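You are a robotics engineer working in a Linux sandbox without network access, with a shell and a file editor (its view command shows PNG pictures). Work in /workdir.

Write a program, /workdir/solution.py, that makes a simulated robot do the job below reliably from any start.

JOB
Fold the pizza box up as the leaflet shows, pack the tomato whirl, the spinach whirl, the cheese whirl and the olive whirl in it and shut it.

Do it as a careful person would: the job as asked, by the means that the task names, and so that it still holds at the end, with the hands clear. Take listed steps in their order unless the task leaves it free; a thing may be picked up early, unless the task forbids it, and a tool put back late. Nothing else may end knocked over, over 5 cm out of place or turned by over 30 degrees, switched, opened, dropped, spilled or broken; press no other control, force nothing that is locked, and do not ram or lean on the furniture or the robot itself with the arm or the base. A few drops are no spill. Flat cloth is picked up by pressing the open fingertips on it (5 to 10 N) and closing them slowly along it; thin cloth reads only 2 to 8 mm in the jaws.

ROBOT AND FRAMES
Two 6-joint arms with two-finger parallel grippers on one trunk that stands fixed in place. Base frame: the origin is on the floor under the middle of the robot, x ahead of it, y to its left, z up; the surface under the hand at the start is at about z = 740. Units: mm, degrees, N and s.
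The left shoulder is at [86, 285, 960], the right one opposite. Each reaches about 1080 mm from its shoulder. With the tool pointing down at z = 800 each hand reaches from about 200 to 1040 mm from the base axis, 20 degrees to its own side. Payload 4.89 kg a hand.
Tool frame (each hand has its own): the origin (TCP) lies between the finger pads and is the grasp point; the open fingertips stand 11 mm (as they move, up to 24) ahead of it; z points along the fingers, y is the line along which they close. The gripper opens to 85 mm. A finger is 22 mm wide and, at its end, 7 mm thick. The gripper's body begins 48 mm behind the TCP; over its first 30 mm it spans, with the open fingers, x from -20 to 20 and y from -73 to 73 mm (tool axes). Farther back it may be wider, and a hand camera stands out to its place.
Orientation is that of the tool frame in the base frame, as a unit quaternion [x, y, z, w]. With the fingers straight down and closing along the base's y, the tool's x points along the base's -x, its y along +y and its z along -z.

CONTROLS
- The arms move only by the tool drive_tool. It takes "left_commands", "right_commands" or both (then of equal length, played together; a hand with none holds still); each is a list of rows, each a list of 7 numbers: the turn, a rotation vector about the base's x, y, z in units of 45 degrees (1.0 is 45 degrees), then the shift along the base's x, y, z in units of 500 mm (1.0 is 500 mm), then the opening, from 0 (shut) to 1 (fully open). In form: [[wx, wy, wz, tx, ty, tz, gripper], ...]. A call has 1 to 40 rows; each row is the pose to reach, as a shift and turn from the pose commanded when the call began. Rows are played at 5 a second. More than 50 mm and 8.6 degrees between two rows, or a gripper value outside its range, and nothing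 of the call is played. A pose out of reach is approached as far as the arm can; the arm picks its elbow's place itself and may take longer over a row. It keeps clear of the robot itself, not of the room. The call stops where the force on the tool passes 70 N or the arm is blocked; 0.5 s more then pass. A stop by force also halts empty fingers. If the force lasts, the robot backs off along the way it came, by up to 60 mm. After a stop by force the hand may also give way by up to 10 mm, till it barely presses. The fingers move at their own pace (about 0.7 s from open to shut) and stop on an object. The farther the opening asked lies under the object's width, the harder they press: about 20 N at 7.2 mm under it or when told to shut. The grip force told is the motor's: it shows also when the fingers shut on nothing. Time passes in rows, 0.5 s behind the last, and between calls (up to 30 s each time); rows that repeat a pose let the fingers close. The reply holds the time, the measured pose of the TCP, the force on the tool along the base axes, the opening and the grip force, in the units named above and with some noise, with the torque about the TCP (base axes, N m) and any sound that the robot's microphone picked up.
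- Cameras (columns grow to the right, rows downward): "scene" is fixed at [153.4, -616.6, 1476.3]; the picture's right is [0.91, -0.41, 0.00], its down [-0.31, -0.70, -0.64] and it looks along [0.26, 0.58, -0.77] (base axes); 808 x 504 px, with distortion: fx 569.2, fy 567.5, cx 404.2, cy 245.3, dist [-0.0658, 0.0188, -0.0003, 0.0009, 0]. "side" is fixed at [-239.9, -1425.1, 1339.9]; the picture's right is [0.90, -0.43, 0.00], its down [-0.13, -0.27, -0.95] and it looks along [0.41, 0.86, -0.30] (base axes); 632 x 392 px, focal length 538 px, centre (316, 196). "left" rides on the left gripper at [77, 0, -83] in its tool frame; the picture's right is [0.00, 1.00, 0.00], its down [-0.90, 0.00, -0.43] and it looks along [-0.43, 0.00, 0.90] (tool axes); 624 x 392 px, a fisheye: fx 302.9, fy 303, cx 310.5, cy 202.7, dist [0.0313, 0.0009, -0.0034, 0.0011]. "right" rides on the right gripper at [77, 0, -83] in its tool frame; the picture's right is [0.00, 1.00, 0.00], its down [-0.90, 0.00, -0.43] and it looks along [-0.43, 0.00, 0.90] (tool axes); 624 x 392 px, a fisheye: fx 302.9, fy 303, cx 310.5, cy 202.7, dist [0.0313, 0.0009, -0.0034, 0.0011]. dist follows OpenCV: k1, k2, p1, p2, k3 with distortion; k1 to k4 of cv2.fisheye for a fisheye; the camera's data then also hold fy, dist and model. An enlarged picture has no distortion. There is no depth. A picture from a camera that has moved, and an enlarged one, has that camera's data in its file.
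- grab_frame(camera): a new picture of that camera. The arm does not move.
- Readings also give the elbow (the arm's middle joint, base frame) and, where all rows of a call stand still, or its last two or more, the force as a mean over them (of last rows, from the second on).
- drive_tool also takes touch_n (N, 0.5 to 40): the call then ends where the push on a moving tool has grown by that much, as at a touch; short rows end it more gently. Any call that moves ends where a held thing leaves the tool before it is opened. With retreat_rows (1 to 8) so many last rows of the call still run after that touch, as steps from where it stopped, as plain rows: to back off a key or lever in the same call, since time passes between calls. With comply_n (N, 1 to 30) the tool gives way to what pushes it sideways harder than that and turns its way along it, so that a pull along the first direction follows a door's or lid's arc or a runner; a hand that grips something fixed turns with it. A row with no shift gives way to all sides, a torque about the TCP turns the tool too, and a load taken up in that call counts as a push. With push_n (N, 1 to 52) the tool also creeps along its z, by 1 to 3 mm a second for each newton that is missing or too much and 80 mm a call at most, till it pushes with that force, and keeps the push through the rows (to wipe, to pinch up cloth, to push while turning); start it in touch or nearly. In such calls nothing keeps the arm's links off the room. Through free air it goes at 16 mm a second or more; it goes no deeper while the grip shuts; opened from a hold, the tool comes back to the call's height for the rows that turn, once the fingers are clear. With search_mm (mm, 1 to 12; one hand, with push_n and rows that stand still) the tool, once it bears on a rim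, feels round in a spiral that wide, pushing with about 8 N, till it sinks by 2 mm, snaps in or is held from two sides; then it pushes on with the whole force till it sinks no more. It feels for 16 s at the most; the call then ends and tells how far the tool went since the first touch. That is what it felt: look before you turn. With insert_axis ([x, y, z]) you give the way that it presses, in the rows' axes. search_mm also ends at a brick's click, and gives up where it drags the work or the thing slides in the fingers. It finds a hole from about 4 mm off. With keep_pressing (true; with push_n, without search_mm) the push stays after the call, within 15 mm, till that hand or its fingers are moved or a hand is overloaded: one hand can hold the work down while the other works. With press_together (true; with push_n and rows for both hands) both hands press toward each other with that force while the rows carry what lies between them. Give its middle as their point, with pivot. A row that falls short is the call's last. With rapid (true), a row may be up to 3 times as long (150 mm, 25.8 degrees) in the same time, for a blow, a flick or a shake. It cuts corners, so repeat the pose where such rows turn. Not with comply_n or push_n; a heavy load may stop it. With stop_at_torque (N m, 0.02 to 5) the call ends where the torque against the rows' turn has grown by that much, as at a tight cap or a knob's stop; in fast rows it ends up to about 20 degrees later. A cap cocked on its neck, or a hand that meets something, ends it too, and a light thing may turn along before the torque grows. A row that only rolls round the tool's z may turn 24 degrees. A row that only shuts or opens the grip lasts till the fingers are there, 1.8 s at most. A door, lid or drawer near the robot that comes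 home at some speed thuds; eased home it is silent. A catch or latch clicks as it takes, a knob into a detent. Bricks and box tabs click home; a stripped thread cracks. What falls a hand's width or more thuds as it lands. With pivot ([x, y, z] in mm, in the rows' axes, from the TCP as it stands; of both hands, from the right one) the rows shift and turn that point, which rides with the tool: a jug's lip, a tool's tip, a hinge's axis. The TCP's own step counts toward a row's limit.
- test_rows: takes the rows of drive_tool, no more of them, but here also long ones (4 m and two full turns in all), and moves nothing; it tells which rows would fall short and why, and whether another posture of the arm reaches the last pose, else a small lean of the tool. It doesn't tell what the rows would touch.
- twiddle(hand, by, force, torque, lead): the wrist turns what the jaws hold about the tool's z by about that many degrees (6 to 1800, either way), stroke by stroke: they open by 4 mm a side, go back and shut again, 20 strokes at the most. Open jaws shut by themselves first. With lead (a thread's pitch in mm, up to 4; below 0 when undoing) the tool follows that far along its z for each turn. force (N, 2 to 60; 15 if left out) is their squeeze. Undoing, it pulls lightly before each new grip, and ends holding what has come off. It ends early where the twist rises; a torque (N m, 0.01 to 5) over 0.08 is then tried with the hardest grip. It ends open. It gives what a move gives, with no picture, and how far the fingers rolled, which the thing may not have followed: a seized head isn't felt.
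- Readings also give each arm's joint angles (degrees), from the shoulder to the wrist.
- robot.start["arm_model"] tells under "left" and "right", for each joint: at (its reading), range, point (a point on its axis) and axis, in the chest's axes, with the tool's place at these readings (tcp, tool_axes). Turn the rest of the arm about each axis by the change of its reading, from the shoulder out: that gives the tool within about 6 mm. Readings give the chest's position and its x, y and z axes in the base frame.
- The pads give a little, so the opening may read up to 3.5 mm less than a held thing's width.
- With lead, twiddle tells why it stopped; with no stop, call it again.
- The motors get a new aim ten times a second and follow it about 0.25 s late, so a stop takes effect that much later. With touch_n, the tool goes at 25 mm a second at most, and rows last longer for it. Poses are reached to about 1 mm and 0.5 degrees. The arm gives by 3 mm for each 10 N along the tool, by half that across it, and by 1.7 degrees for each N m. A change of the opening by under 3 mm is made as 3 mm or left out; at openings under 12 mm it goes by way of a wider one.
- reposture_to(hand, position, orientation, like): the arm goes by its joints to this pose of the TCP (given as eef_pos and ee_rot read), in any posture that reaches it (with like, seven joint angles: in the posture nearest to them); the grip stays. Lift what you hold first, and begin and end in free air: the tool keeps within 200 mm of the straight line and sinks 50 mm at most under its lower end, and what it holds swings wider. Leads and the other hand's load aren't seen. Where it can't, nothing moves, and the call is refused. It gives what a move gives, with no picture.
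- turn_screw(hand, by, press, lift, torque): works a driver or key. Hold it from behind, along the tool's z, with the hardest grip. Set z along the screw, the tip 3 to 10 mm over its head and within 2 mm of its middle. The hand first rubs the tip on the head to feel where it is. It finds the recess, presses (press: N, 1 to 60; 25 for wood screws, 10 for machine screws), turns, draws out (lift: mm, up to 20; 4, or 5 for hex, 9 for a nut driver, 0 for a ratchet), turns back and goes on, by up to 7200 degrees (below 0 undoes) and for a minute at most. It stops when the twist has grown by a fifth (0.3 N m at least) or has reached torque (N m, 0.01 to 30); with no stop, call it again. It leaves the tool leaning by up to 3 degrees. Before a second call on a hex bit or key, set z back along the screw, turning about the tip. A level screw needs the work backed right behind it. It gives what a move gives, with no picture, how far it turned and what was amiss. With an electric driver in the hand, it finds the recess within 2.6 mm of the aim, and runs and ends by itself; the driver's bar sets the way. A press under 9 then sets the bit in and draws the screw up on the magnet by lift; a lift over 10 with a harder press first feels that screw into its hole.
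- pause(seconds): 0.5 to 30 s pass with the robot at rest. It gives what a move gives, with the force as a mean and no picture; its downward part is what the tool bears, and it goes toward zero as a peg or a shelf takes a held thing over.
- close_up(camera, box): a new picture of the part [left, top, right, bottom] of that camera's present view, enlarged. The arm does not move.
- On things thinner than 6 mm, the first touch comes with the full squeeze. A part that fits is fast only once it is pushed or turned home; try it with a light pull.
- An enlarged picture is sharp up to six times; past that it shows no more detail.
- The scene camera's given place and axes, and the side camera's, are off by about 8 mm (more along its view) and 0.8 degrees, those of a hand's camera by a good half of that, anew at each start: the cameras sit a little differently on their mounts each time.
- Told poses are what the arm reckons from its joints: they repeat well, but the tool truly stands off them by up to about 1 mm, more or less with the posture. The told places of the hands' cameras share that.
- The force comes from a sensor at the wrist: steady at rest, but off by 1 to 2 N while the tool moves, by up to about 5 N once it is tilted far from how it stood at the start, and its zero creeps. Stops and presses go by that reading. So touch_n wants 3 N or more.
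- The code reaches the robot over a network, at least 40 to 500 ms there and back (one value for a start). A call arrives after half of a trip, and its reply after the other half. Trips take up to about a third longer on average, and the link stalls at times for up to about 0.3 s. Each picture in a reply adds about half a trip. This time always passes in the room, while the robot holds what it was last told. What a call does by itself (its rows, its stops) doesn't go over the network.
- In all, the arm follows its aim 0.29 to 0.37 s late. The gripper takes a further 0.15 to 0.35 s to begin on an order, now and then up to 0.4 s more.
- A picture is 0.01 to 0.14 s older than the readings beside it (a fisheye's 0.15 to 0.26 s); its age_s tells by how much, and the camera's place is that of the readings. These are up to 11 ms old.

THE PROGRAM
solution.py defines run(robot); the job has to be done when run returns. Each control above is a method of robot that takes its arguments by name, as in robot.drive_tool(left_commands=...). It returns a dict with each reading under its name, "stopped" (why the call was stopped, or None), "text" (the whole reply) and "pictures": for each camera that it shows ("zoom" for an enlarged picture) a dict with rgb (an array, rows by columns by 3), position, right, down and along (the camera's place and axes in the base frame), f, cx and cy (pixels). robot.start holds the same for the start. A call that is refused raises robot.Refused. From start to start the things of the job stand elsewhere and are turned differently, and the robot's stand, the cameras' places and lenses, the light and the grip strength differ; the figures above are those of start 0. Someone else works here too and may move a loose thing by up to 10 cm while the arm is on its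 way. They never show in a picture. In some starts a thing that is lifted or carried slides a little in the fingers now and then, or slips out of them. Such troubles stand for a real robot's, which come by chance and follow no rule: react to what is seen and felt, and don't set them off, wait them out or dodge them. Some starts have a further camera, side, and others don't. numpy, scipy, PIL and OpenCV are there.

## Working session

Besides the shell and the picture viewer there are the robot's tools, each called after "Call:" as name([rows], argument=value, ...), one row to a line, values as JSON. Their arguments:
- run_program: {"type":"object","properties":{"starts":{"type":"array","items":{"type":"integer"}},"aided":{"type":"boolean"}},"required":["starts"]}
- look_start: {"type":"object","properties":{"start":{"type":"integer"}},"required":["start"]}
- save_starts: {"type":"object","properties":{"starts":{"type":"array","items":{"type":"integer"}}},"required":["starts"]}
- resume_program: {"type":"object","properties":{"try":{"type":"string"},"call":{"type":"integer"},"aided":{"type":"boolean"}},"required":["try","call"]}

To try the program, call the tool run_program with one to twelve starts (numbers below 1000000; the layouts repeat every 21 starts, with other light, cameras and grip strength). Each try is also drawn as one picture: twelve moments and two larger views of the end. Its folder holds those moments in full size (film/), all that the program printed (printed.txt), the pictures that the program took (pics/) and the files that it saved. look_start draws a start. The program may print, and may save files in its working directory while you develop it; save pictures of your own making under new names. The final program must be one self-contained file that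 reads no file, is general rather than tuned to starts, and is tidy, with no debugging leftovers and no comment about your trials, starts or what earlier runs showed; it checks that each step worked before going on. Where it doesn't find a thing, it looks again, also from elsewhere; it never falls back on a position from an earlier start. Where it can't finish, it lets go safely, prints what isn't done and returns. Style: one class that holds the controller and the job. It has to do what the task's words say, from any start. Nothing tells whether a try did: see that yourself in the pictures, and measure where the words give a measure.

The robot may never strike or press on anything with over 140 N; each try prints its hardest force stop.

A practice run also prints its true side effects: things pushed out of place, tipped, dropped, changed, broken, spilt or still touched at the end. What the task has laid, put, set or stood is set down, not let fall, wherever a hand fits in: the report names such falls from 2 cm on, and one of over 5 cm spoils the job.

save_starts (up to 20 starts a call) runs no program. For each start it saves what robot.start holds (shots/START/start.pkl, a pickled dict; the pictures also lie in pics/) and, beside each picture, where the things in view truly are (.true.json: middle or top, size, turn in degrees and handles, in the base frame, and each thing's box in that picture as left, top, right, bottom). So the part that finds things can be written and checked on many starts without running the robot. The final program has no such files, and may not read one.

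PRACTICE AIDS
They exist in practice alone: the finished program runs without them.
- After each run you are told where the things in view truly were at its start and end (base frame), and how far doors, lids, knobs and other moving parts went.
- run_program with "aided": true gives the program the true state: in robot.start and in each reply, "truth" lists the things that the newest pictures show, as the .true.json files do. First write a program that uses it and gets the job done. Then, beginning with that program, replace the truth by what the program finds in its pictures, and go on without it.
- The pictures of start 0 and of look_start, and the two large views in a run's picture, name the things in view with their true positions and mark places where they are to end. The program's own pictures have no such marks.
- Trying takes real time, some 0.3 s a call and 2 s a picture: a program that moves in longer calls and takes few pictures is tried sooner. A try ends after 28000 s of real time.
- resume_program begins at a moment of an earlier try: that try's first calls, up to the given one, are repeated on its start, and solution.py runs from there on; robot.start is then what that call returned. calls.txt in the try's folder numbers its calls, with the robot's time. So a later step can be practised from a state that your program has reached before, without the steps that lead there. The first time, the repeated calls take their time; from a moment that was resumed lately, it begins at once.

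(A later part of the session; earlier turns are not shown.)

```bash
cd /workdir && cat src/e_steps.py
```

```text
    # ---------------------------------------------------------------- the plans for the folds

    @staticmethod
    def hold_at(hand, x, y, swing):
        """The pose in which a hand holds the blank down, leaning to its own end and swung toward the robot."""
        axes = turn(Z, END[hand] * swing) @ tool(90 * END[hand], 0, 20 * END[hand])
        return Way(vec(x, y, 2.2), axes, HEEL, force=HOLDING_FORCE, step=8)

    @staticmethod
    def take_edge(hand, push, squeeze):
        """Moves that feel how high the card lies and then, just clear of the table, feel for its edge."""
        beside = raised(push(out=8), .8, 8)
        meet = [raised(beside, 12), beside, raised(push(out=2), .6, 4), push(step=2), push(squeeze=squeeze, step=2.5)]
        leeway = 4.5 + squeeze / 3
        if beside.point[2] >= 2:
            return [Move(**{hand: [raised(beside, 100), *meet]}, feels=True, leeway=leeway)]
        on_card = raised(push(out=-62), CARD + TIP_SINK, 3)._replace(force=5 * Z)
        return [Move(**{hand: [raised(on_card, 100), raised(on_card, 8), on_card]}, feels=True),
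                Move(**{hand: [raised(on_card, 10), *meet]}, feels=True, leeway=leeway)]

    def plan_fold(self, name, edges, top, angles, hand, lean, swing, pressure):
        """Lifts a panel by friction on its edge, then bends it over far enough to stay up once it has sprung back.

        For each hand, edges tells the point that it pushes and where along the blank the other hand holds.
        """
        panel, holder, (edge, held_at) = PANELS[name], OTHER[hand], edges[hand]
        axes = tool(180, -lean) if panel.outward[1] else tool(90 * END[hand], 0, lean * END[hand])
        at = leading(axes, -panel.outward - Z)
        bending = CREASE_TORQUE / (edge @ panel.outward - panel.crease)
        start, rest = max(0, angles[name] - 4), .6 * top - 2

        def push(angle=start, out=0, squeeze=0, bend=0, step=40):
            point, turned = on_panel(name, edge + out * panel.outward - TIP_SINK * Z, {name: angle})
            return Way(point, axes, at, force=turned @ (squeeze * panel.outward - bend * bending * Z), step=step)

        lift = [push(angle, 0, pressure, min(1, (angle - start) / 22)) for angle in np.arange(start + 5, 81, 5)]
        over = [push(angle, -6.5, bend=.75) for angle in np.arange(top, 85, -7)[::-1]]
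        back = [push(angle, -6.5) for angle in (*np.linspace(top, rest + 8, 5), rest + 4, rest, rest - 4)]
        away = push(rest - 20, 5)
        return Plan(holder, self.hold_at(holder, 0, held_at, swing), [
            *self.take_edge(hand, push, pressure),
            Move(**{hand: lift + over}, pause=6),
            Move(**{hand: [*back, away, raised(away, 80)]})])

    def plan_ear(self, flank, hand, top, angles, lean, swing):
        """Sweeps an ear round its upright crease into the box."""
        name, holder = f"{flank} {'front' if hand == 'left' else 'back'} ear", OTHER[hand]
        axes = tool(90 * END[hand], -lean)

        def push(angle):
            height = np.interp(angle, (60, 100), (18, 2))
            point, turned = on_panel(name, vec(FLANKS[flank] * (SIDE + height), END[hand] * (EAR + 38), 0),
                                     {**angles, name: angle})
            inward = turned @ Z
            return Way(point - inward * ((FINGER_CORNERS - TIP) @ axes.T @ inward).max(), axes)

        return Plan(holder, self.hold_at(holder, 0, 62 * END[holder], swing), [
            Move(**{hand: [raised(push(-25), 80), *map(push, [-25, -12, *np.linspace(0, top, 11)])]}, pause=5),
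            Move(**{hand: [*map(push, np.linspace(top, 62, 6)), raised(push(62), 90)]})])

    def plan_wall(self, name, angles, flank, lean, swing, *, hand, width, radius, top, dwell, squeeze, held_at):
        """Raises the front or the back wall by friction on a side edge of what hangs on it, and eases it back."""
        holder, end, outward = OTHER[hand], END[hand], FLANKS[flank] * X
        axes = tool(180, 0, end * lean)
        at = leading(axes, -outward - Z)
        start = min(angles[name] - 3, top - 8) if angles[name] > 8 else 0
        edge = width * outward + (FRONT + radius) * end * Y - TIP_SINK * Z

        def push(angle=start, out=0, squeeze=0, bend=0, step=40):
            point, turned = on_panel(name, edge + out * outward, {name: angle})
            force = turned @ (squeeze * outward - bend * CREASE_TORQUE / radius * Z)
            return Way(point, axes, at, force=force, step=step)

        yielding = radius ** 2 / 48000
        up = [push(angle, -yielding * np.sqrt(angle - start), squeeze, min(1, (angle - start) / 25))
              for angle in np.arange(top, start, -4)[::-1]]
        depth = yielding * np.sqrt(top - start)
        up += [push(top, -depth - .35 * row, squeeze, 1) for row in range(dwell)]
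        down = [push(top * (1 - .4 * t), -depth - .35 * dwell, squeeze, .87 * (1 - t)) for t in np.arange(1, 7) / 6]
        away = push(.6 * top, 10)
        return Plan(holder, self.hold_at(holder, 0, held_at, swing), [
            *self.take_edge(hand, push, squeeze),
            Move(**{hand: up}, leeway=12),
            Move(**{hand: [*down, away, raised(away, 80)]})])

    def plan_roll(self, angles, flank, swing):
        """Bends the inner wall over the ears, pinches it home with its tabs lifted clear, and presses them in."""
        side = FLANKS[flank]
        over, inside = tool(90, 11 * side), tool(-90, -13 * side, -22)
        sole = leading(over, -Y - Z) + 8 * X

        def bend(y, z, force=0 * Z, step=40):
            return Way(vec(43 * side, y, z), over, sole, force=force, step=step)

        def arc(angle):
            return 93 - 54.5 * sin(angle), 49 + 54.5 * cos(angle) + 1.5 * sin(angle)

        def back_up(y, z, force=0 * Z, tilt=35, step=40):
            return Way(vec(-43 * side, y, z), tool(90, 0, tilt), force=force, step=step)

        def inner(y, z, force=0 * Z, step=40):
            return Way(vec(-43 * side, y, z), inside, TOE, force=force, step=step)

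        def tuck(push, lift, radius, *folds):
            folded = dict(zip(('front wall', 'wall top', 'inner wall'), folds))
            point, turned = on_panel('inner wall', (PANELS['inner wall'].crease + radius) * Y, folded)
            return inner(*point[1:], turned @ (lift * Y - push * Z), 6)

        def pinch(*stages, leeway):
            pushes = [tuck(*stage) for stage in stages]
            backing = [back_up(88 + 48 * cos(wall), 50.5, (6 + lift / 2) * Z - push.force[1] * (Y + .7 * Z))
                       for (_, lift, _, wall, _, _), push in zip(stages, pushes)]
            return Move(left=backing, right=pushes, leeway=leeway)

        def stand_up(angle, rise=0):
            point, turned = on_panel('front wall', vec(-43 * side, FRONT + 38 + rise, 0), {'front wall': angle})
            return Way(point, tool(90, 0, 35), TOE, force=-4 * (angle > angles['front wall']) * turned @ Z, step=8)

        bent = min(85, angles['wall top'] + angles['inner wall'])
        hold = self.hold_at('right', 0, -62, swing)
        take_over, keep_down = [raised(hold, 68), inner(0, 105)], inner(55, 61, 4 * Z, 6)
        if bent < 25:
            y, z = arc(35)
            bending = [
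                Move(left=[bend(182, 120), bend(182, 48), bend(y + 33, z - 2, step=15), bend(y + 4, z, 3 * (Y + Z), 8),
                           bend(y - 11, z, 3 * Y + 5 * Z, 6),
                           *(bend(*arc(angle), vec(0, -2, 4.5 / sin(angle)), 6) for angle in range(35, 86, 10))]),
                Move(right=[*take_over, inner(55, 80), keep_down], leeway=15),
                Move(left=[bend(40, 72), bend(100, 78), back_up(106, 72), back_up(99, 57),
                           back_up(95, 52, 2 * Y + 3 * Z, step=4)])]
        else:
            beside = stand_up(30)._replace(point=vec(-43 * side, 160, 22), step=40)
            bending = [
                Move(left=[raised(beside, 100), beside, *map(stand_up, range(32, 89, 8)), stand_up(90, 18),
                           back_up(90, 50.5, 4 * Y + 16 * Z, 28, 3)]),
                Move(right=[*take_over, inner(arc(bent)[0] + 10, 105),
                            *(inner(*arc(angle) + vec(10, 10), step=8) for angle in (bent, 85)), keep_down], leeway=15)]
        return Plan('right', hold, [
            *bending,
            pinch((6, 0, 33, 84, 76, 38), (7, 0, 36, 85, 76, 52), (8, 0, 39, 88, 76, 66), leeway=18),
            pinch((11, 4, 38, 89, 74, 81), (15, 7, 33, 90, 68, 99), (22, 10, 28, 90, 66, 114), leeway=25),
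            pinch((0, 0, 26, 90, 68, 100), (0, 0, 37, 90, 68, 101), (12, 0, 37, 90, 68, 108),
                  (20, 5, 34, 90, 66, 114), (24, 9, 30, 90, 66, 114), leeway=25),
            Move(left=[back_up(88, 50.5, vec(0, 22, force), tilt, 2) for tilt, force in ((22, 28), (12, 36))],
                 right=[tuck(24, lift, 30, 90, top, 180 - top) for lift, top in ((5, 72), (0, 82))]),
            Move(left=[back_up(88, 50.5, 32 * Z, 12)],
                 right=[tuck(0, 0, 30, 90, 90, 90), inner(50, 24, step=10), inner(20, 40)]),
            Move(left=[back_up(88, 51, 36 * Z, 0)]),
            Move(left=[back_up(88, 70, tilt=0), back_up(120, 150, tilt=0)], right=[inner(20, 60), inner(-60, 150)])])

    def plan_lid_back(self, angles, flank, lean, swing):
        """Stands the back wall and the lid up with a finger that slants in under a wing."""
        outward = FLANKS[flank] * X
        axes = tool(180, 30 * FLANKS[flank], -lean)
        start = max(min(10.5, angles['back wall']), angles['back wall'] - 12)
        under = min(20, (175 * sin(start) - 13) / cos(30))

        def lift(angle, out=0, step=40):
            point, _ = on_panel('back wall', (WING_EDGE + out) * outward - (BACK + 175) * Y, {'back wall': angle})
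            return Way(point, axes, leading(axes, Y - outward) - under * Z, step=step)

        beside = lift(start, 22, 8)
        return Plan('left', self.hold_at('left', 0, -62, swing), [
            Move(right=[raised(beside, 80), raised(beside, 10), beside, lift(start, 0, 6),
                        *map(lift, np.linspace(start, 97, 20))], pause=1.5, leeway=12),
            Move(right=[*map(lift, np.linspace(97, 36, 12)), lift(36, 22), raised(lift(36, 22), 80)])])

    def plan_lid_down(self, angles, lean, swing):
        """Lays the lid back on the table, where its wings and its flap can be creased."""
        axes = tool(-90, -lean)

        def press(angle, force=0, step=20):
            point, _ = on_panel('lid', vec(0, -LID - 100, CARD), {'back wall': angle})
            return Way(point, axes, leading(axes, -Y - Z), force=force * Z, step=step)

        start = angles['back wall'] + angles['lid'] + 8
        return Plan('left', self.hold_at('left', 0, -62, swing), [
            Move(right=[raised(press(start), 70), *map(press, np.linspace(start, 6, 8)), press(0, 20, 6)], pause=6),
            Move(right=[press(5), press(10), press(15), press(25), raised(press(25), 80)])])

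    def plan_lid_up(self, angles, flank, swing):
        """Takes the lid by a wing, stands the back wall up and sets the lid's crease a little."""
        side, name = FLANKS[flank], flank + ' wing'

        def pinch(back, lid, wing=75, grip=0, out=0):
            folded, tilt = {'back wall': back, 'lid': lid, name: wing}, back + lid
            point, _ = on_panel(name, vec(side * (WING + 22 + out), -LID - 70, CARD / 2), folded)
            along_wing = turn(X, -tilt) @ turn(Y, side * (90 - wing)) @ turn(X, tilt)
            axes = along_wing @ tool(-90, 0, np.interp(tilt, (0, 90), (-15, 35)))
            return Way(point, axes, 14 * Z, grip, step=40 if out else 15)

        start, rest = (angles['back wall'], angles['lid']), (42, 12, 60)
        hold = self.hold_at('left', -25 * side, 50, 0)._replace(axes=turn(Z, swing) @ tool(90, -10 * side, 25))
        return Plan('left', hold, [
            Move(right=[*(pinch(*start, angles[name] + 12, 38, out) for out in (80, 30, 11)), pinch(*start, 68, 38)]),
            Move(right=[pinch(*start, 68, grip) for grip in (20, 0, 0, 0, 0)]),
            Move(right=[pinch(back, 0) for back in np.linspace(start[0], 90, 9)], pause=5),
            Move(right=[pinch(88, 10), pinch(75, 22), pinch(60, 28), pinch(*rest[:2]), pinch(*rest)]),
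            Move(right=[*(pinch(*rest, grip) for grip in (20, 45, 45, 45)),
                        pinch(*rest, 45, 45), pinch(*rest, 45, 80)])])

    def plan_tuck(self, angles, far, lean):
        """Both hands squeeze the wings in, equally far from their creases, and carry them in between the sides."""
        def squeeze(back, lid, x, force=0, step=15):
            ways = {}
            for hand in HANDS:
                sign = 1 if hand == far else -1
                depth = CARD / 2 + 14 + 5.5 * abs(sin(back + lid - lean * END[hand]))
                point, _ = on_panel('lid', vec(sign * x, -LID - 125, depth), {'back wall': back, 'lid': lid})
                axes = tool(180, sign * (15 - (x - 75) / 4.6), lean * END[hand])
                ways[hand] = Way(point, axes, TIP + 11 * sign * X, force=sign * force * X, step=step)
            return ways

        def both(*poses, touch=None):
            return Move(**{hand: [pose[hand] for pose in poses] for hand in HANDS}, touch=touch)

        def above(pose):
            return {hand: raised(way, 70) for hand, way in pose.items()}

        start = vec(angles['back wall'], angles['lid'])
        return Plan(None, None, [
            both(above(squeeze(*start, 118)), squeeze(*start, 118, step=30)),
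            both(squeeze(*start, 102, step=8), squeeze(*start, 75, 6, 4)),
            both(*(squeeze(*folds, 75, 6, 8) for folds in np.linspace(start, (88, 42), 9)[1:]), touch=18),
            both(*(squeeze(88, lid, 75, 6, 6) for lid in (50, 57, 64, 70)), touch=18),
            both(squeeze(88, 70, 95, step=5), above(squeeze(88, 70, 110)))])

    def plan_shut(self, angles, lean):
        """One hand is a shoehorn for the flap on the front wall while the other presses the lid down."""
        def horn(y, z, force=0, step=40):
            return Way(vec(0, y, z), tool(90, -lean, 20), TOE, force=force * Z, step=step)

        def press(lid, force=0):
            point, _ = on_panel('lid', vec(0, -LID - 100, 0), {'back wall': 90, 'lid': lid})
            return Way(point + 11 * abs(sin(72 - lid)) * Z, tool(-90, 0, -18), force=force * Z, step=8)

        start = min(angles['lid'], 70) - 10
        return Plan(None, None, [
            Move(left=[horn(130, 170), horn(110, 75), horn(75, 62), horn(75, 55.7, 10, 3)],
                 right=[raised(press(start), 60), raised(press(start), 60), raised(press(start), 10)]),
            Move(right=[press(lid, 3) for lid in (*np.linspace(start, 75, 5), 79, 82)], touch=20),
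            Move(left=[horn(75, 57, step=3), horn(95, 60, step=8), horn(130, 130)]),
            Move(right=[press(86, 5), press(90, 5), press(91, 12)], pause=6, touch=30),
            Move(right=[raised(press(90), 10, 8), raised(press(90), 100)])])

    def plan_drag(self, angles, across, left_swing, right_swing):
        """Both hands press on the blank, far apart, so that it slides with them."""
        presses = {'left': self.hold_at('left', -30, 110, left_swing),
                   'right': self.hold_at('right', across, -250, right_swing)}
        return Plan(None, None, [Move(**{
            hand: [raised(way, 45), raised(way, 12), raised(way, .6, 4)._replace(force=15 * Z)]
            for hand, way in presses.items()})])

    def plan_whirl(self, name, angles, hand, azimuth, lean, turned):
        """Takes a whirl between the fingers, softly, and brings it over a free corner of the box."""
        source = self.in_box_frame(self.whirls[name]) + (23 + 11 * sin(lean)) * Z
        gaps = length(SPOTS[:, None] - self.other_whirls(name)).min(1)
        spot = SPOTS[np.argmax(np.minimum(gaps, 55))]

        def pick(back, grip, step=40):
            axes = turn(Z, azimuth) @ tool(0, lean)
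            return Way(source - back * axes[:, 2], axes, 10 * Z, grip, step=step)

        held = pick(0, SOFT_GRIP)
        diagonal = turn(Z, 180 - END[hand] * turned) @ tool(0, max(0, lean - 20))
        return Plan(None, None, [
            Move(**{hand: [pick(90, 72)]}),
            Move(**{hand: [pick(45, 72)]}),
            Move(**{hand: [pick(0, 72, 5)]}, touch=5),
            Move(**{hand: [held] * 6}),
            Move(**{hand: [raised(held, 12, 6), raised(held, 56, 30)]}),
            Move(**{hand: [held._replace(point=spot + 78 * Z, axes=diagonal, step=30)]})])

    @staticmethod
    def plan_turn_over(spot, hand, azimuth):
        """Turns a whirl on the table over by two quarter turns, standing it on its rim in between."""
        leans = np.linspace(-55, 35, 7)
        axes = [turn(Z, azimuth) @ tool(0, lean) for lean in leans]
        moves = []
        for start, end, lying in ((11.5, 28, axes[0]), (27, 12.5, axes[-1])):
            arc = [Way(spot + 42 * Z, turned, 10 * Z - 8 * Z @ lying, SOFT_GRIP) for turned in axes]
            taken, left = raised(arc[0], start - 42, 8), raised(arc[-1], end - 42, 5)
            moves += [[way._replace(grip=68) for way in (*arc[::-1], taken)], [taken] * 6,
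                      [arc[0]._replace(step=8), *arc, left], [left._replace(grip=68)] * 6]
        moves[0][:-2] = [raised(moves[0][-1], 100)]
        return Plan(None, None, [Move(**{hand: ways}) for ways in (*moves, [raised(moves[-1][0], 100, 15)])])

    # ---------------------------------------------------------------- the leaflet's steps

    def folding_steps(self):
        """The steps up to the open box: sides, ears, front wall, inner wall, back wall, wings and flap."""
        stances = dict(lean=(0, 15, 30), swing=(0, 30, 60))
        lifts = dict(stances, pressure=(18, 15, 13))
        flanks, swings, steps = ('near', 'far'), stances['swing'], []
        for flank, sign in FLANKS.items():
            name, edges = f'{flank} side', {hand: (sign * SIDE_EDGE * X, -62 * END[hand]) for hand in HANDS}
            steps.append(Step(name, partial(self.plan_fold, name, edges, 151), dict(hand=HANDS[::sign], **lifts),
                              {name: 86, f'{flank} front ear': -13, f'{flank} back ear': -13}, {name: (76, 100)}))
        for (end, hand, top, rest), flank in product((('back', 'right', 152, 91), ('front', 'left', 138, 82)), FLANKS):
            name = f'{flank} {end} ear'
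            steps.append(Step(name, partial(self.plan_ear, flank, hand, top), dict(lean=(0, 10, 20), swing=swings),
                              {name: rest}, {name: (60, 120)}))
        front = dict(hand='left', width=77, radius=85, top=92, dwell=0, squeeze=11, held_at=36)
        back = dict(hand='right', width=WING_EDGE, radius=175, top=50, dwell=10, squeeze=9, held_at=-62)
        steps += [
            Step('front wall', partial(self.plan_wall, 'front wall', **front), dict(flank=flanks, **stances),
                 {'front wall': 50}, {'front wall': (35, 95)}),
            Step('inner wall', self.plan_roll, dict(flank=flanks[::-1], swing=swings),
                 {'front wall': 90, 'wall top': 90, 'inner wall': 90, 'far side': 89, 'near side': 89},
                 {'front wall': (82, 98)}, 'click', {'front wall': 45, 'wall top': 55, 'inner wall': 30}),
            Step('back wall raised', partial(self.plan_wall, 'back wall', **back), dict(flank=flanks, **stances),
                 {'back wall': 15}, {'back wall': (8.5, 95)}),
            Step('back wall up', self.plan_lid_back, dict(flank=flanks, lean=(0, 15), swing=swings),
                 {'back wall': 32}, {'back wall': (22, 95)}),
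            Step('lid laid back', self.plan_lid_down, stances,
                 {'back wall': 6, 'far wing': 0, 'near wing': 0}, {'back wall': (-5, 18)})]
        for flank, sign in FLANKS.items():
            name, x = f'{flank} wing', sign * WING_EDGE
            edges = {'right': (vec(x, -238, 0), -170), 'left': (vec(x, -205, 0), -272)}
            steps.append(Step(name, partial(self.plan_fold, name, edges, 100), dict(hand=HANDS[::-1], **lifts),
                              {name: 56}, {name: (38, 75)}))
        return steps + [
            Step('flap', partial(self.plan_fold, 'flap', {'right': (-FLAP_EDGE * Y, -170)}, 153),
                 dict(hand=['right'], **lifts), {'flap': 88}, {'flap': (78, 105)}),
            Step('lid', self.plan_lid_up, dict(flank=flanks, swing=swings),
                 {'back wall': 40, 'lid': 10}, {'back wall': (28, 90)})]

    def closing_steps(self):
        """The steps that shut the box, with the wings and the flap inside."""
        return [
            Step('wings in', self.plan_tuck, dict(far=HANDS[::-1], lean=(24, 35, 46)),
                 {'back wall': 90, 'lid': 57, 'far wing': 87, 'near wing': 87},
                 {'back wall': (80, 100), 'lid': (45, 80)}),
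            Step('lid shut', self.plan_shut, dict(lean=(0, 10, 20)), {'lid': 91}, {'lid': (84, 130)})]
```

```bash
cd /workdir && cat src/b_class.py src/c_plan.py
```

```text
class PizzaBoxPacker:
    """Drives the two arms, keeps track of the box and the whirls, and does the job."""

    def __init__(self, robot):
        self.robot = robot
        self.reading, self.heard = robot.start, ''
        self.first_pose = {hand: self.pose(hand) for hand in HANDS}
        self.aimed = dict(self.first_pose)
        self.stands = {hand: Way(*self.pose(hand), 0 * Z, min(85., self.reading[hand + '_opening'])) for hand in HANDS}
        self.adrift = set()
        self.holder = self.hold = None
        self.state = dict.fromkeys(['x', 'y', 'yaw', 'blur', *PANELS, *product((*HANDS, 'scene'), range(6))], 0.)
        self.white = {}
        self.rim, self.rim_panel = self.sample_rims()
        self.whirls = {}
        self.views = []
        self.table_edge = None
        self.wall = self.wall_limit(0)

    # ---------------------------------------------------------------- the arms

    def call(self, control, **arguments):
        try:
            reply = getattr(self.robot, control)(**arguments)
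        except self.robot.Refused as refusal:
            raise Trouble(f'refused: {refusal}') from refusal
        self.heard += ''.join(line for line in reply['text'].splitlines() if line.startswith('heard'))
        if 'left_eef_pos' in reply:
            self.reading = reply
        return reply

    def pose(self, hand):
        return vec(*self.reading[hand + '_eef_pos']), Rotation.from_quat(self.reading[hand + '_ee_rot']).as_matrix()

    def force(self, hand):
        return vec(*self.reading[hand + '_wrist_force'])

    def holds_whirl(self, hand):
        return self.reading[hand + '_grip_force'] > .4 and 35 < self.reading[hand + '_opening'] < 57

    @staticmethod
    def posture(hand, tcp, axes):
        """The elbow-up posture for tool poses: how far it is from the arm's limits, and where its joints lie."""
        base, side, along = ARM_BASE[hand], END[hand], axes[..., 2]
        wrist = tcp - TOOL_LENGTH * along
        dx, dy = wrist[..., 0] - base[0], wrist[..., 1] - base[1]
        heading = np.arctan2(dy, dx) + side * np.arcsin(np.minimum(1, WRIST_OFFSET / np.hypot(dx, dy)))
        ahead = np.stack([np.cos(heading), np.sin(heading), 0 * heading], -1)
        across = np.cross(Z, ahead)
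        link = unit(np.cross(along, across))
        knuckle = wrist - WRIST_LINK * link
        out, up = dot(knuckle - base, ahead), knuckle[..., 2] - base[2]
        span = np.hypot(out, up)
        roll = np.degrees(np.arccos(np.clip(-dot(axes[..., 0], link), -1, 1)))
        slack = np.minimum(np.minimum(UPPER_ARM + FOREARM - 10 - span, out - 148), 3 * (165 - roll))
        bend = np.clip((UPPER_ARM ** 2 + span ** 2 - FOREARM ** 2) / (2 * UPPER_ARM * span), -1, 1)
        lift = (np.arctan2(up, out) + np.arccos(bend))[..., None]
        elbow = base + UPPER_ARM * (np.cos(lift) * ahead + np.sin(lift) * Z)
        return Posture(slack, knuckle + 147 * side * across, (base, base, elbow, knuckle, knuckle, wrist),
                       (Z, across, across, across, link, along))

    def balls(self, hand, tcp, axes, opening):
        """Balls that cover the arm and, last, its gripper: their centres for each pose, and their radii."""
        _, housing, (base, _, elbow, knuckle, _, wrist), (_, across, _, _, link, _) = self.posture(hand, tcp, axes)
        inward = -END[hand] * across
        limbs = ((base + 138 * inward, elbow + 138 * inward, 72, 6),
                 (elbow + 7 * inward, knuckle - 127 * inward, 42, 9),
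                 (housing, knuckle, 42, 4),
                 (knuckle - 10 * link, wrist, 42, 3))
        arm = [(a + (b - a) * t, radius) for a, b, radius, count in limbs for t in np.linspace(0, 1, count)]
        finger = FINGER_BALLS + vec(0, opening * .56, -opening ** 2 / 560, 0)
        gripper = [(tcp + axes @ ball[:3], ball[3]) for ball in (*HAND_BALLS, *finger, *finger * vec(1, -1, 1, 1))]
        centres, radii = zip(*arm, *gripper)
        return np.stack(centres, -2), np.array(radii)

    def aim(self, hand, way):
        """The pose to command so that the arm, giving under the way point's force, stands at the way point."""
        tcp, along, force = way.point - way.axes @ way.at, way.axes[:, 2], way.force
        moment = np.cross(way.axes @ way.at, force)
        _, _, pivots, hinges = self.posture(hand, tcp, way.axes)
        levers = np.array([(*np.cross(hinge, tcp - pivot), *hinge) for pivot, hinge in zip(pivots, hinges)])
        give = (JOINT_GIVE * (levers @ (*force, *moment))) @ levers
        give += (*(.185 * force + .115 * along * (along @ force)), *(1.84e-5 * moment))
        return tcp - give[:3], turn(-np.degrees(give[3:])) @ way.axes

    def rows(self, move):
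        """Cuts a move into rows: for each hand that moves, the position, axes and opening to command."""
        ways = moving(move)
        last, rows = self.aimed, {hand: [] for hand in ways}
        for index in range(max(map(len, ways.values()))):
            way = {hand: ways[hand][min(index, len(ways[hand]) - 1)] for hand in ways}
            goal = {hand: self.aim(hand, way[hand]) for hand in ways}
            shift = {hand: goal[hand][0] - last[hand][0] for hand in ways}
            swivel = {hand: turn_between(last[hand][1], goal[hand][1]) for hand in ways}
            count = max(np.ceil(max(length(shift[hand]) / way[hand].step, length(swivel[hand]) / 8, 1))
                        for hand in ways)
            for hand in ways:
                tcp, axes = last[hand]
                rows[hand] += [(tcp + t * shift[hand], turn(t * swivel[hand]) @ axes, way[hand].grip)
                               for t in np.arange(1, count + 1) / count]
            last = goal
        return rows

    def drive(self, rows, touch):
        """Plays the rows of one call, and takes note of where the hands then stand."""
        def command(hand, tcp, axes, grip):
            start, start_axes = self.aimed[hand]
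            return np.hstack([turn_between(start_axes, axes) / 45, (tcp - start) / 500, grip / 85]).tolist()

        commands = {hand + '_commands': [command(hand, *row) for row in rows[hand]] for hand in rows}
        reply = self.call('drive_tool', **commands, **({'touch_n': touch} if touch else {}))
        short = [hand for hand in rows if reply['stopped'] or f'{hand} hand out of reach' in reply['text']]
        for hand in rows:
            tcp, axes, grip = rows[hand][-1]
            self.aimed[hand] = self.pose(hand) if hand in short else (tcp, axes)
            self.stands[hand] = Way(*self.pose(hand), 0 * Z, grip)
        if short:
            self.holder = self.hold = None
            self.adrift.update(rows)
            why = reply['stopped'] or f'the {short[0]} arm fell short'
            raise Slip(why) if 'left the tool' in why else Trouble(why)

    def go(self, move):
        """Plays a move given in the base frame. A hand that holds the blank bears against the other's push."""
        if self.holder and getattr(move, self.holder):
            self.holder = self.hold = None
        if self.holder:
            bearing = [self.stands[self.holder]._replace(force=HOLDING_FORCE - .9 * way.force * (X + Y))
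                       for way in getattr(move, OTHER[self.holder])]
            move = move._replace(**{self.holder: bearing})
        rows = self.rows(move)
        for first in range(0, len(next(iter(rows.values()))), 40):
            self.drive({hand: rows[hand][first:first + 40] for hand in rows}, move.touch)
        self.stands.update({hand: getattr(move, hand)[-1] for hand in rows})
        for hand in rows:
            if length(self.force(hand) - self.stands[hand].force) > (30 if hand == self.holder else move.leeway):
                if hand == self.holder:
                    self.holder = self.hold = None
                raise Trouble(f'the {hand} hand does not feel what it should')
        if move.pause:
            self.call('pause', seconds=move.pause)

    def place(self):
        return vec(*(self.state[name] for name in PLACE))

    def box_frame(self, place=None):
        x, y, yaw = self.place() if place is None else place
        return turn(Z, yaw), vec(x, y, TABLE)

    def in_base(self, way, place=None):
        axes, origin = self.box_frame(place)
        return way._replace(point=origin + axes @ way.point, axes=axes @ way.axes, force=axes @ way.force)

    def play(self, *moves):
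        """Plays moves given in the box frame. Once a hand has felt a surface, its moves go by where that truly is."""
        found = dict.fromkeys(HANDS, 0 * Z)
        for move in moves:
            ways = {hand: [way._replace(point=way.point + found[hand]) for way in map(self.in_base, track)]
                    for hand, track in moving(move).items()}
            self.go(move._replace(**ways))
            for hand in ways if move.feels else ():
                (tcp, axes), way = self.pose(hand), ways[hand][-1]
                found[hand] = found[hand] + unit(way.force) * dot(unit(way.force), tcp + axes @ way.at - way.point)

    # ---------------------------------------------------------------- reach and room

    @staticmethod
    def tracks(plan):
        """The TCP positions and axes of each hand in a plan, side by side, and its widest opening."""
        ways, done = {plan.holder: [plan.hold]} if plan.holder else {}, 1
        for move in plan.moves:
            count = max(len(move.left), len(move.right))
            for hand in HANDS:
                added = list(getattr(move, hand))
                if added or hand in ways:
                    earlier = ways.get(hand) or added[:1]
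                    ways[hand] = padded(padded(earlier, done) + added, done + count)
            done += count
        return {hand: (np.array([way.point - way.axes @ way.at for way in track]),
                       np.array([way.axes for way in track]),
                       max(way.grip for way in track)) for hand, track in ways.items()}

    @staticmethod
    def placed(tracks, places):
        """Tracks in the base frame, with the box at each of the places (x, y, yaw)."""
        frames = Rotation.from_euler('z', places[:, 2:], degrees=True).as_matrix()[:, None]
        origins = np.column_stack([places[:, :2], np.full(len(places), TABLE)])[:, None]
        return {hand: (origins + (frames @ tcp[..., None])[..., 0], frames @ axes, opening)
                for hand, (tcp, axes, opening) in tracks.items()}

    @staticmethod
    def gap(centres, radii, other_centres, other_radii):
        """The least gap between two sets of balls, for each pose."""
        squares = (dot(centres, centres)[..., :, None] + dot(other_centres, other_centres)[..., None, :]
                   - 2 * centres @ np.swapaxes(other_centres, -1, -2))
        return (np.sqrt(np.abs(squares)) - radii[:, None] - other_radii).min((-1, -2))

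    def wall_limit(self, heading, table_end=0):
        """The direction to the table's left end, where a wall may stand, and how far the left arm may go that way."""
        along = turn(Z, heading) @ Y
        housing = self.posture('left', *self.first_pose['left']).housing
        return along, max(table_end + 10, housing @ along + 42, ARM_BASE['left'] @ along + 60)

    def stretch(self, tracks):
        """For each pose, a cost for coming near an arm's limits or the wall."""
        along, limit = self.wall
        postures = [self.posture(hand, tcp, axes) for hand, (tcp, axes, _) in tracks.items()]
        return sum(shortfall(arm.slack, 30) + 3 * shortfall(limit - 42 - arm.housing @ along, 15) for arm in postures)

    def crowding(self, tracks, points=None):
        """For each pose, a cost for the arms coming near each other or the points."""
        balls = [self.balls(hand, *track) for hand, track in tracks.items()]
        cost = 3 * shortfall(self.gap(*balls[0], *balls[1]), 20) if len(balls) == 2 else 0
        return cost if points is None else cost + sum(3 * shortfall(self.gap(*arm, points, 0), 20) for arm in balls)

    def ratings(self, step, angles, places, stride=1, thorough=True):
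        """Every way of choosing for a step, with its cost at each place of the box: reach, room and preference."""
        for picks in product(*map(enumerate, step.choices.values())):
            ranks, values = zip(*picks)
            choices = dict(zip(step.choices, values))
            tracks = self.placed({hand: (tcp[::stride], axes[::stride], grip) for hand, (tcp, axes, grip)
                                  in self.tracks(step.planner(angles, **choices)).items()}, places)
            crowding = self.crowding(tracks).max(1) if thorough and len(tracks) == 2 else 0
            yield choices, 2 * sum(ranks) + self.stretch(tracks).max(1) + crowding

    def choose(self, step, places=None, failed=()):
        """The choices with which a step has most reach and room, and least in common with those that have failed."""
        def cost(rating):
            choices, costs = rating
            return costs.max() + 5 * sum(len(choices.items() & other.items()) for other in failed)

        places = np.array([self.place()]) if places is None else places
        return min(self.ratings(step, self.state, places), key=cost)[0]

    def travel(self, **goals):
        """Takes hands to their goals in the base frame, together or in turn, at the height that leaves most room."""
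        def arch(hand, height):
            ends = self.stands[hand], goals[hand]
            return [*(raised(way, max(0, TABLE + height - way.point[2])) for way in ends), goals[hand]]

        def cost(route):
            poses, total = {hand: [(*self.aimed[hand], self.stands[hand].grip)] for hand in HANDS}, 0
            for move in route:
                rows = self.rows(move)
                count = max(map(len, rows.values()))
                poses = {hand: rows.get(hand) or poses[hand][-1:] * count for hand in HANDS}
                tracks = {hand: [np.array(part) for part in zip(*poses[hand])] for hand in HANDS}
                tracks = {hand: (tcp, axes, grips.max()) for hand, (tcp, axes, grips) in tracks.items()}
                total += count + self.crowding(tracks).sum()
                for hand in rows:
                    total += (self.stretch({hand: tracks[hand]}) + self.crowding({hand: tracks[hand]}, box)).sum()
            return total

        box = self.rim_points(self.state)[1, ::2]
        orders = [[goals]] + ([[[hand], [OTHER[hand]]] for hand in HANDS] if len(goals) == 2 else [])
        routes = [[Move(**{hand: arch(hand, height) for hand in group}) for group in order]
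                  for height in (90, 150, 220, 290) for order in orders]
        for move in min(routes, key=cost):
            self.go(move)
        self.aimed.update({hand: self.pose(hand) for hand in goals if hand in self.adrift})
        self.adrift -= set(goals)

    @staticmethod
    def parked(hand):
        return Way(PARKED[hand], tool(180))

    def travel_alone(self, hand, goal):
        """Takes one hand to its goal and the other one out of its way."""
        self.travel(**{hand: goal, OTHER[hand]: self.parked(OTHER[hand])})

    def lookout(self, hand, target, height, swivel=0):
        """A pose from which a hand's camera sees a place on the table, within reach and clear of the wall."""
        home = unit((ARM_BASE[hand] - target) * (X + Y))

        def rated(shift, lean):
            axes = turn(np.cross(Z, home), lean) @ tool(np.degrees(np.arctan2(home[1], home[0])) + swivel)
            tip = target - shift * self.wall[0] - height / cos(lean) * axes[:, 2] + 20 * axes[:, 0]
            return self.stretch({hand: (tip - axes @ TIP, axes, 0)}) + (shift + lean) / 10, Way(tip, axes)

        ratings = [rated(shift, lean) for shift in range(0, 301, 25) for lean in (0, 10, 20, 30)]
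        return min(ratings, key=lambda rating: rating[0])[1]

    def box_lookout(self, hand, hold=None, above=90, swivel=0):
        """The lookout over a hand's own end of the box, clear of the other hand's hold."""
        axes, origin = self.box_frame()
        rim = (self.rim_points(self.state)[1] - origin) @ axes
        along = max(70 if hand == 'left' else 170, END[hand] * hold.point[1] + 140 if hold else 0)
        top = max(50, rim[END[hand] * rim[:, 1] > along - 150, 2].max())
        way = self.lookout(hand, origin + END[hand] * along * axes[:, 1], top + above, swivel)
        return way._replace(grip=SOFT_GRIP) if self.holds_whirl(hand) else way
```

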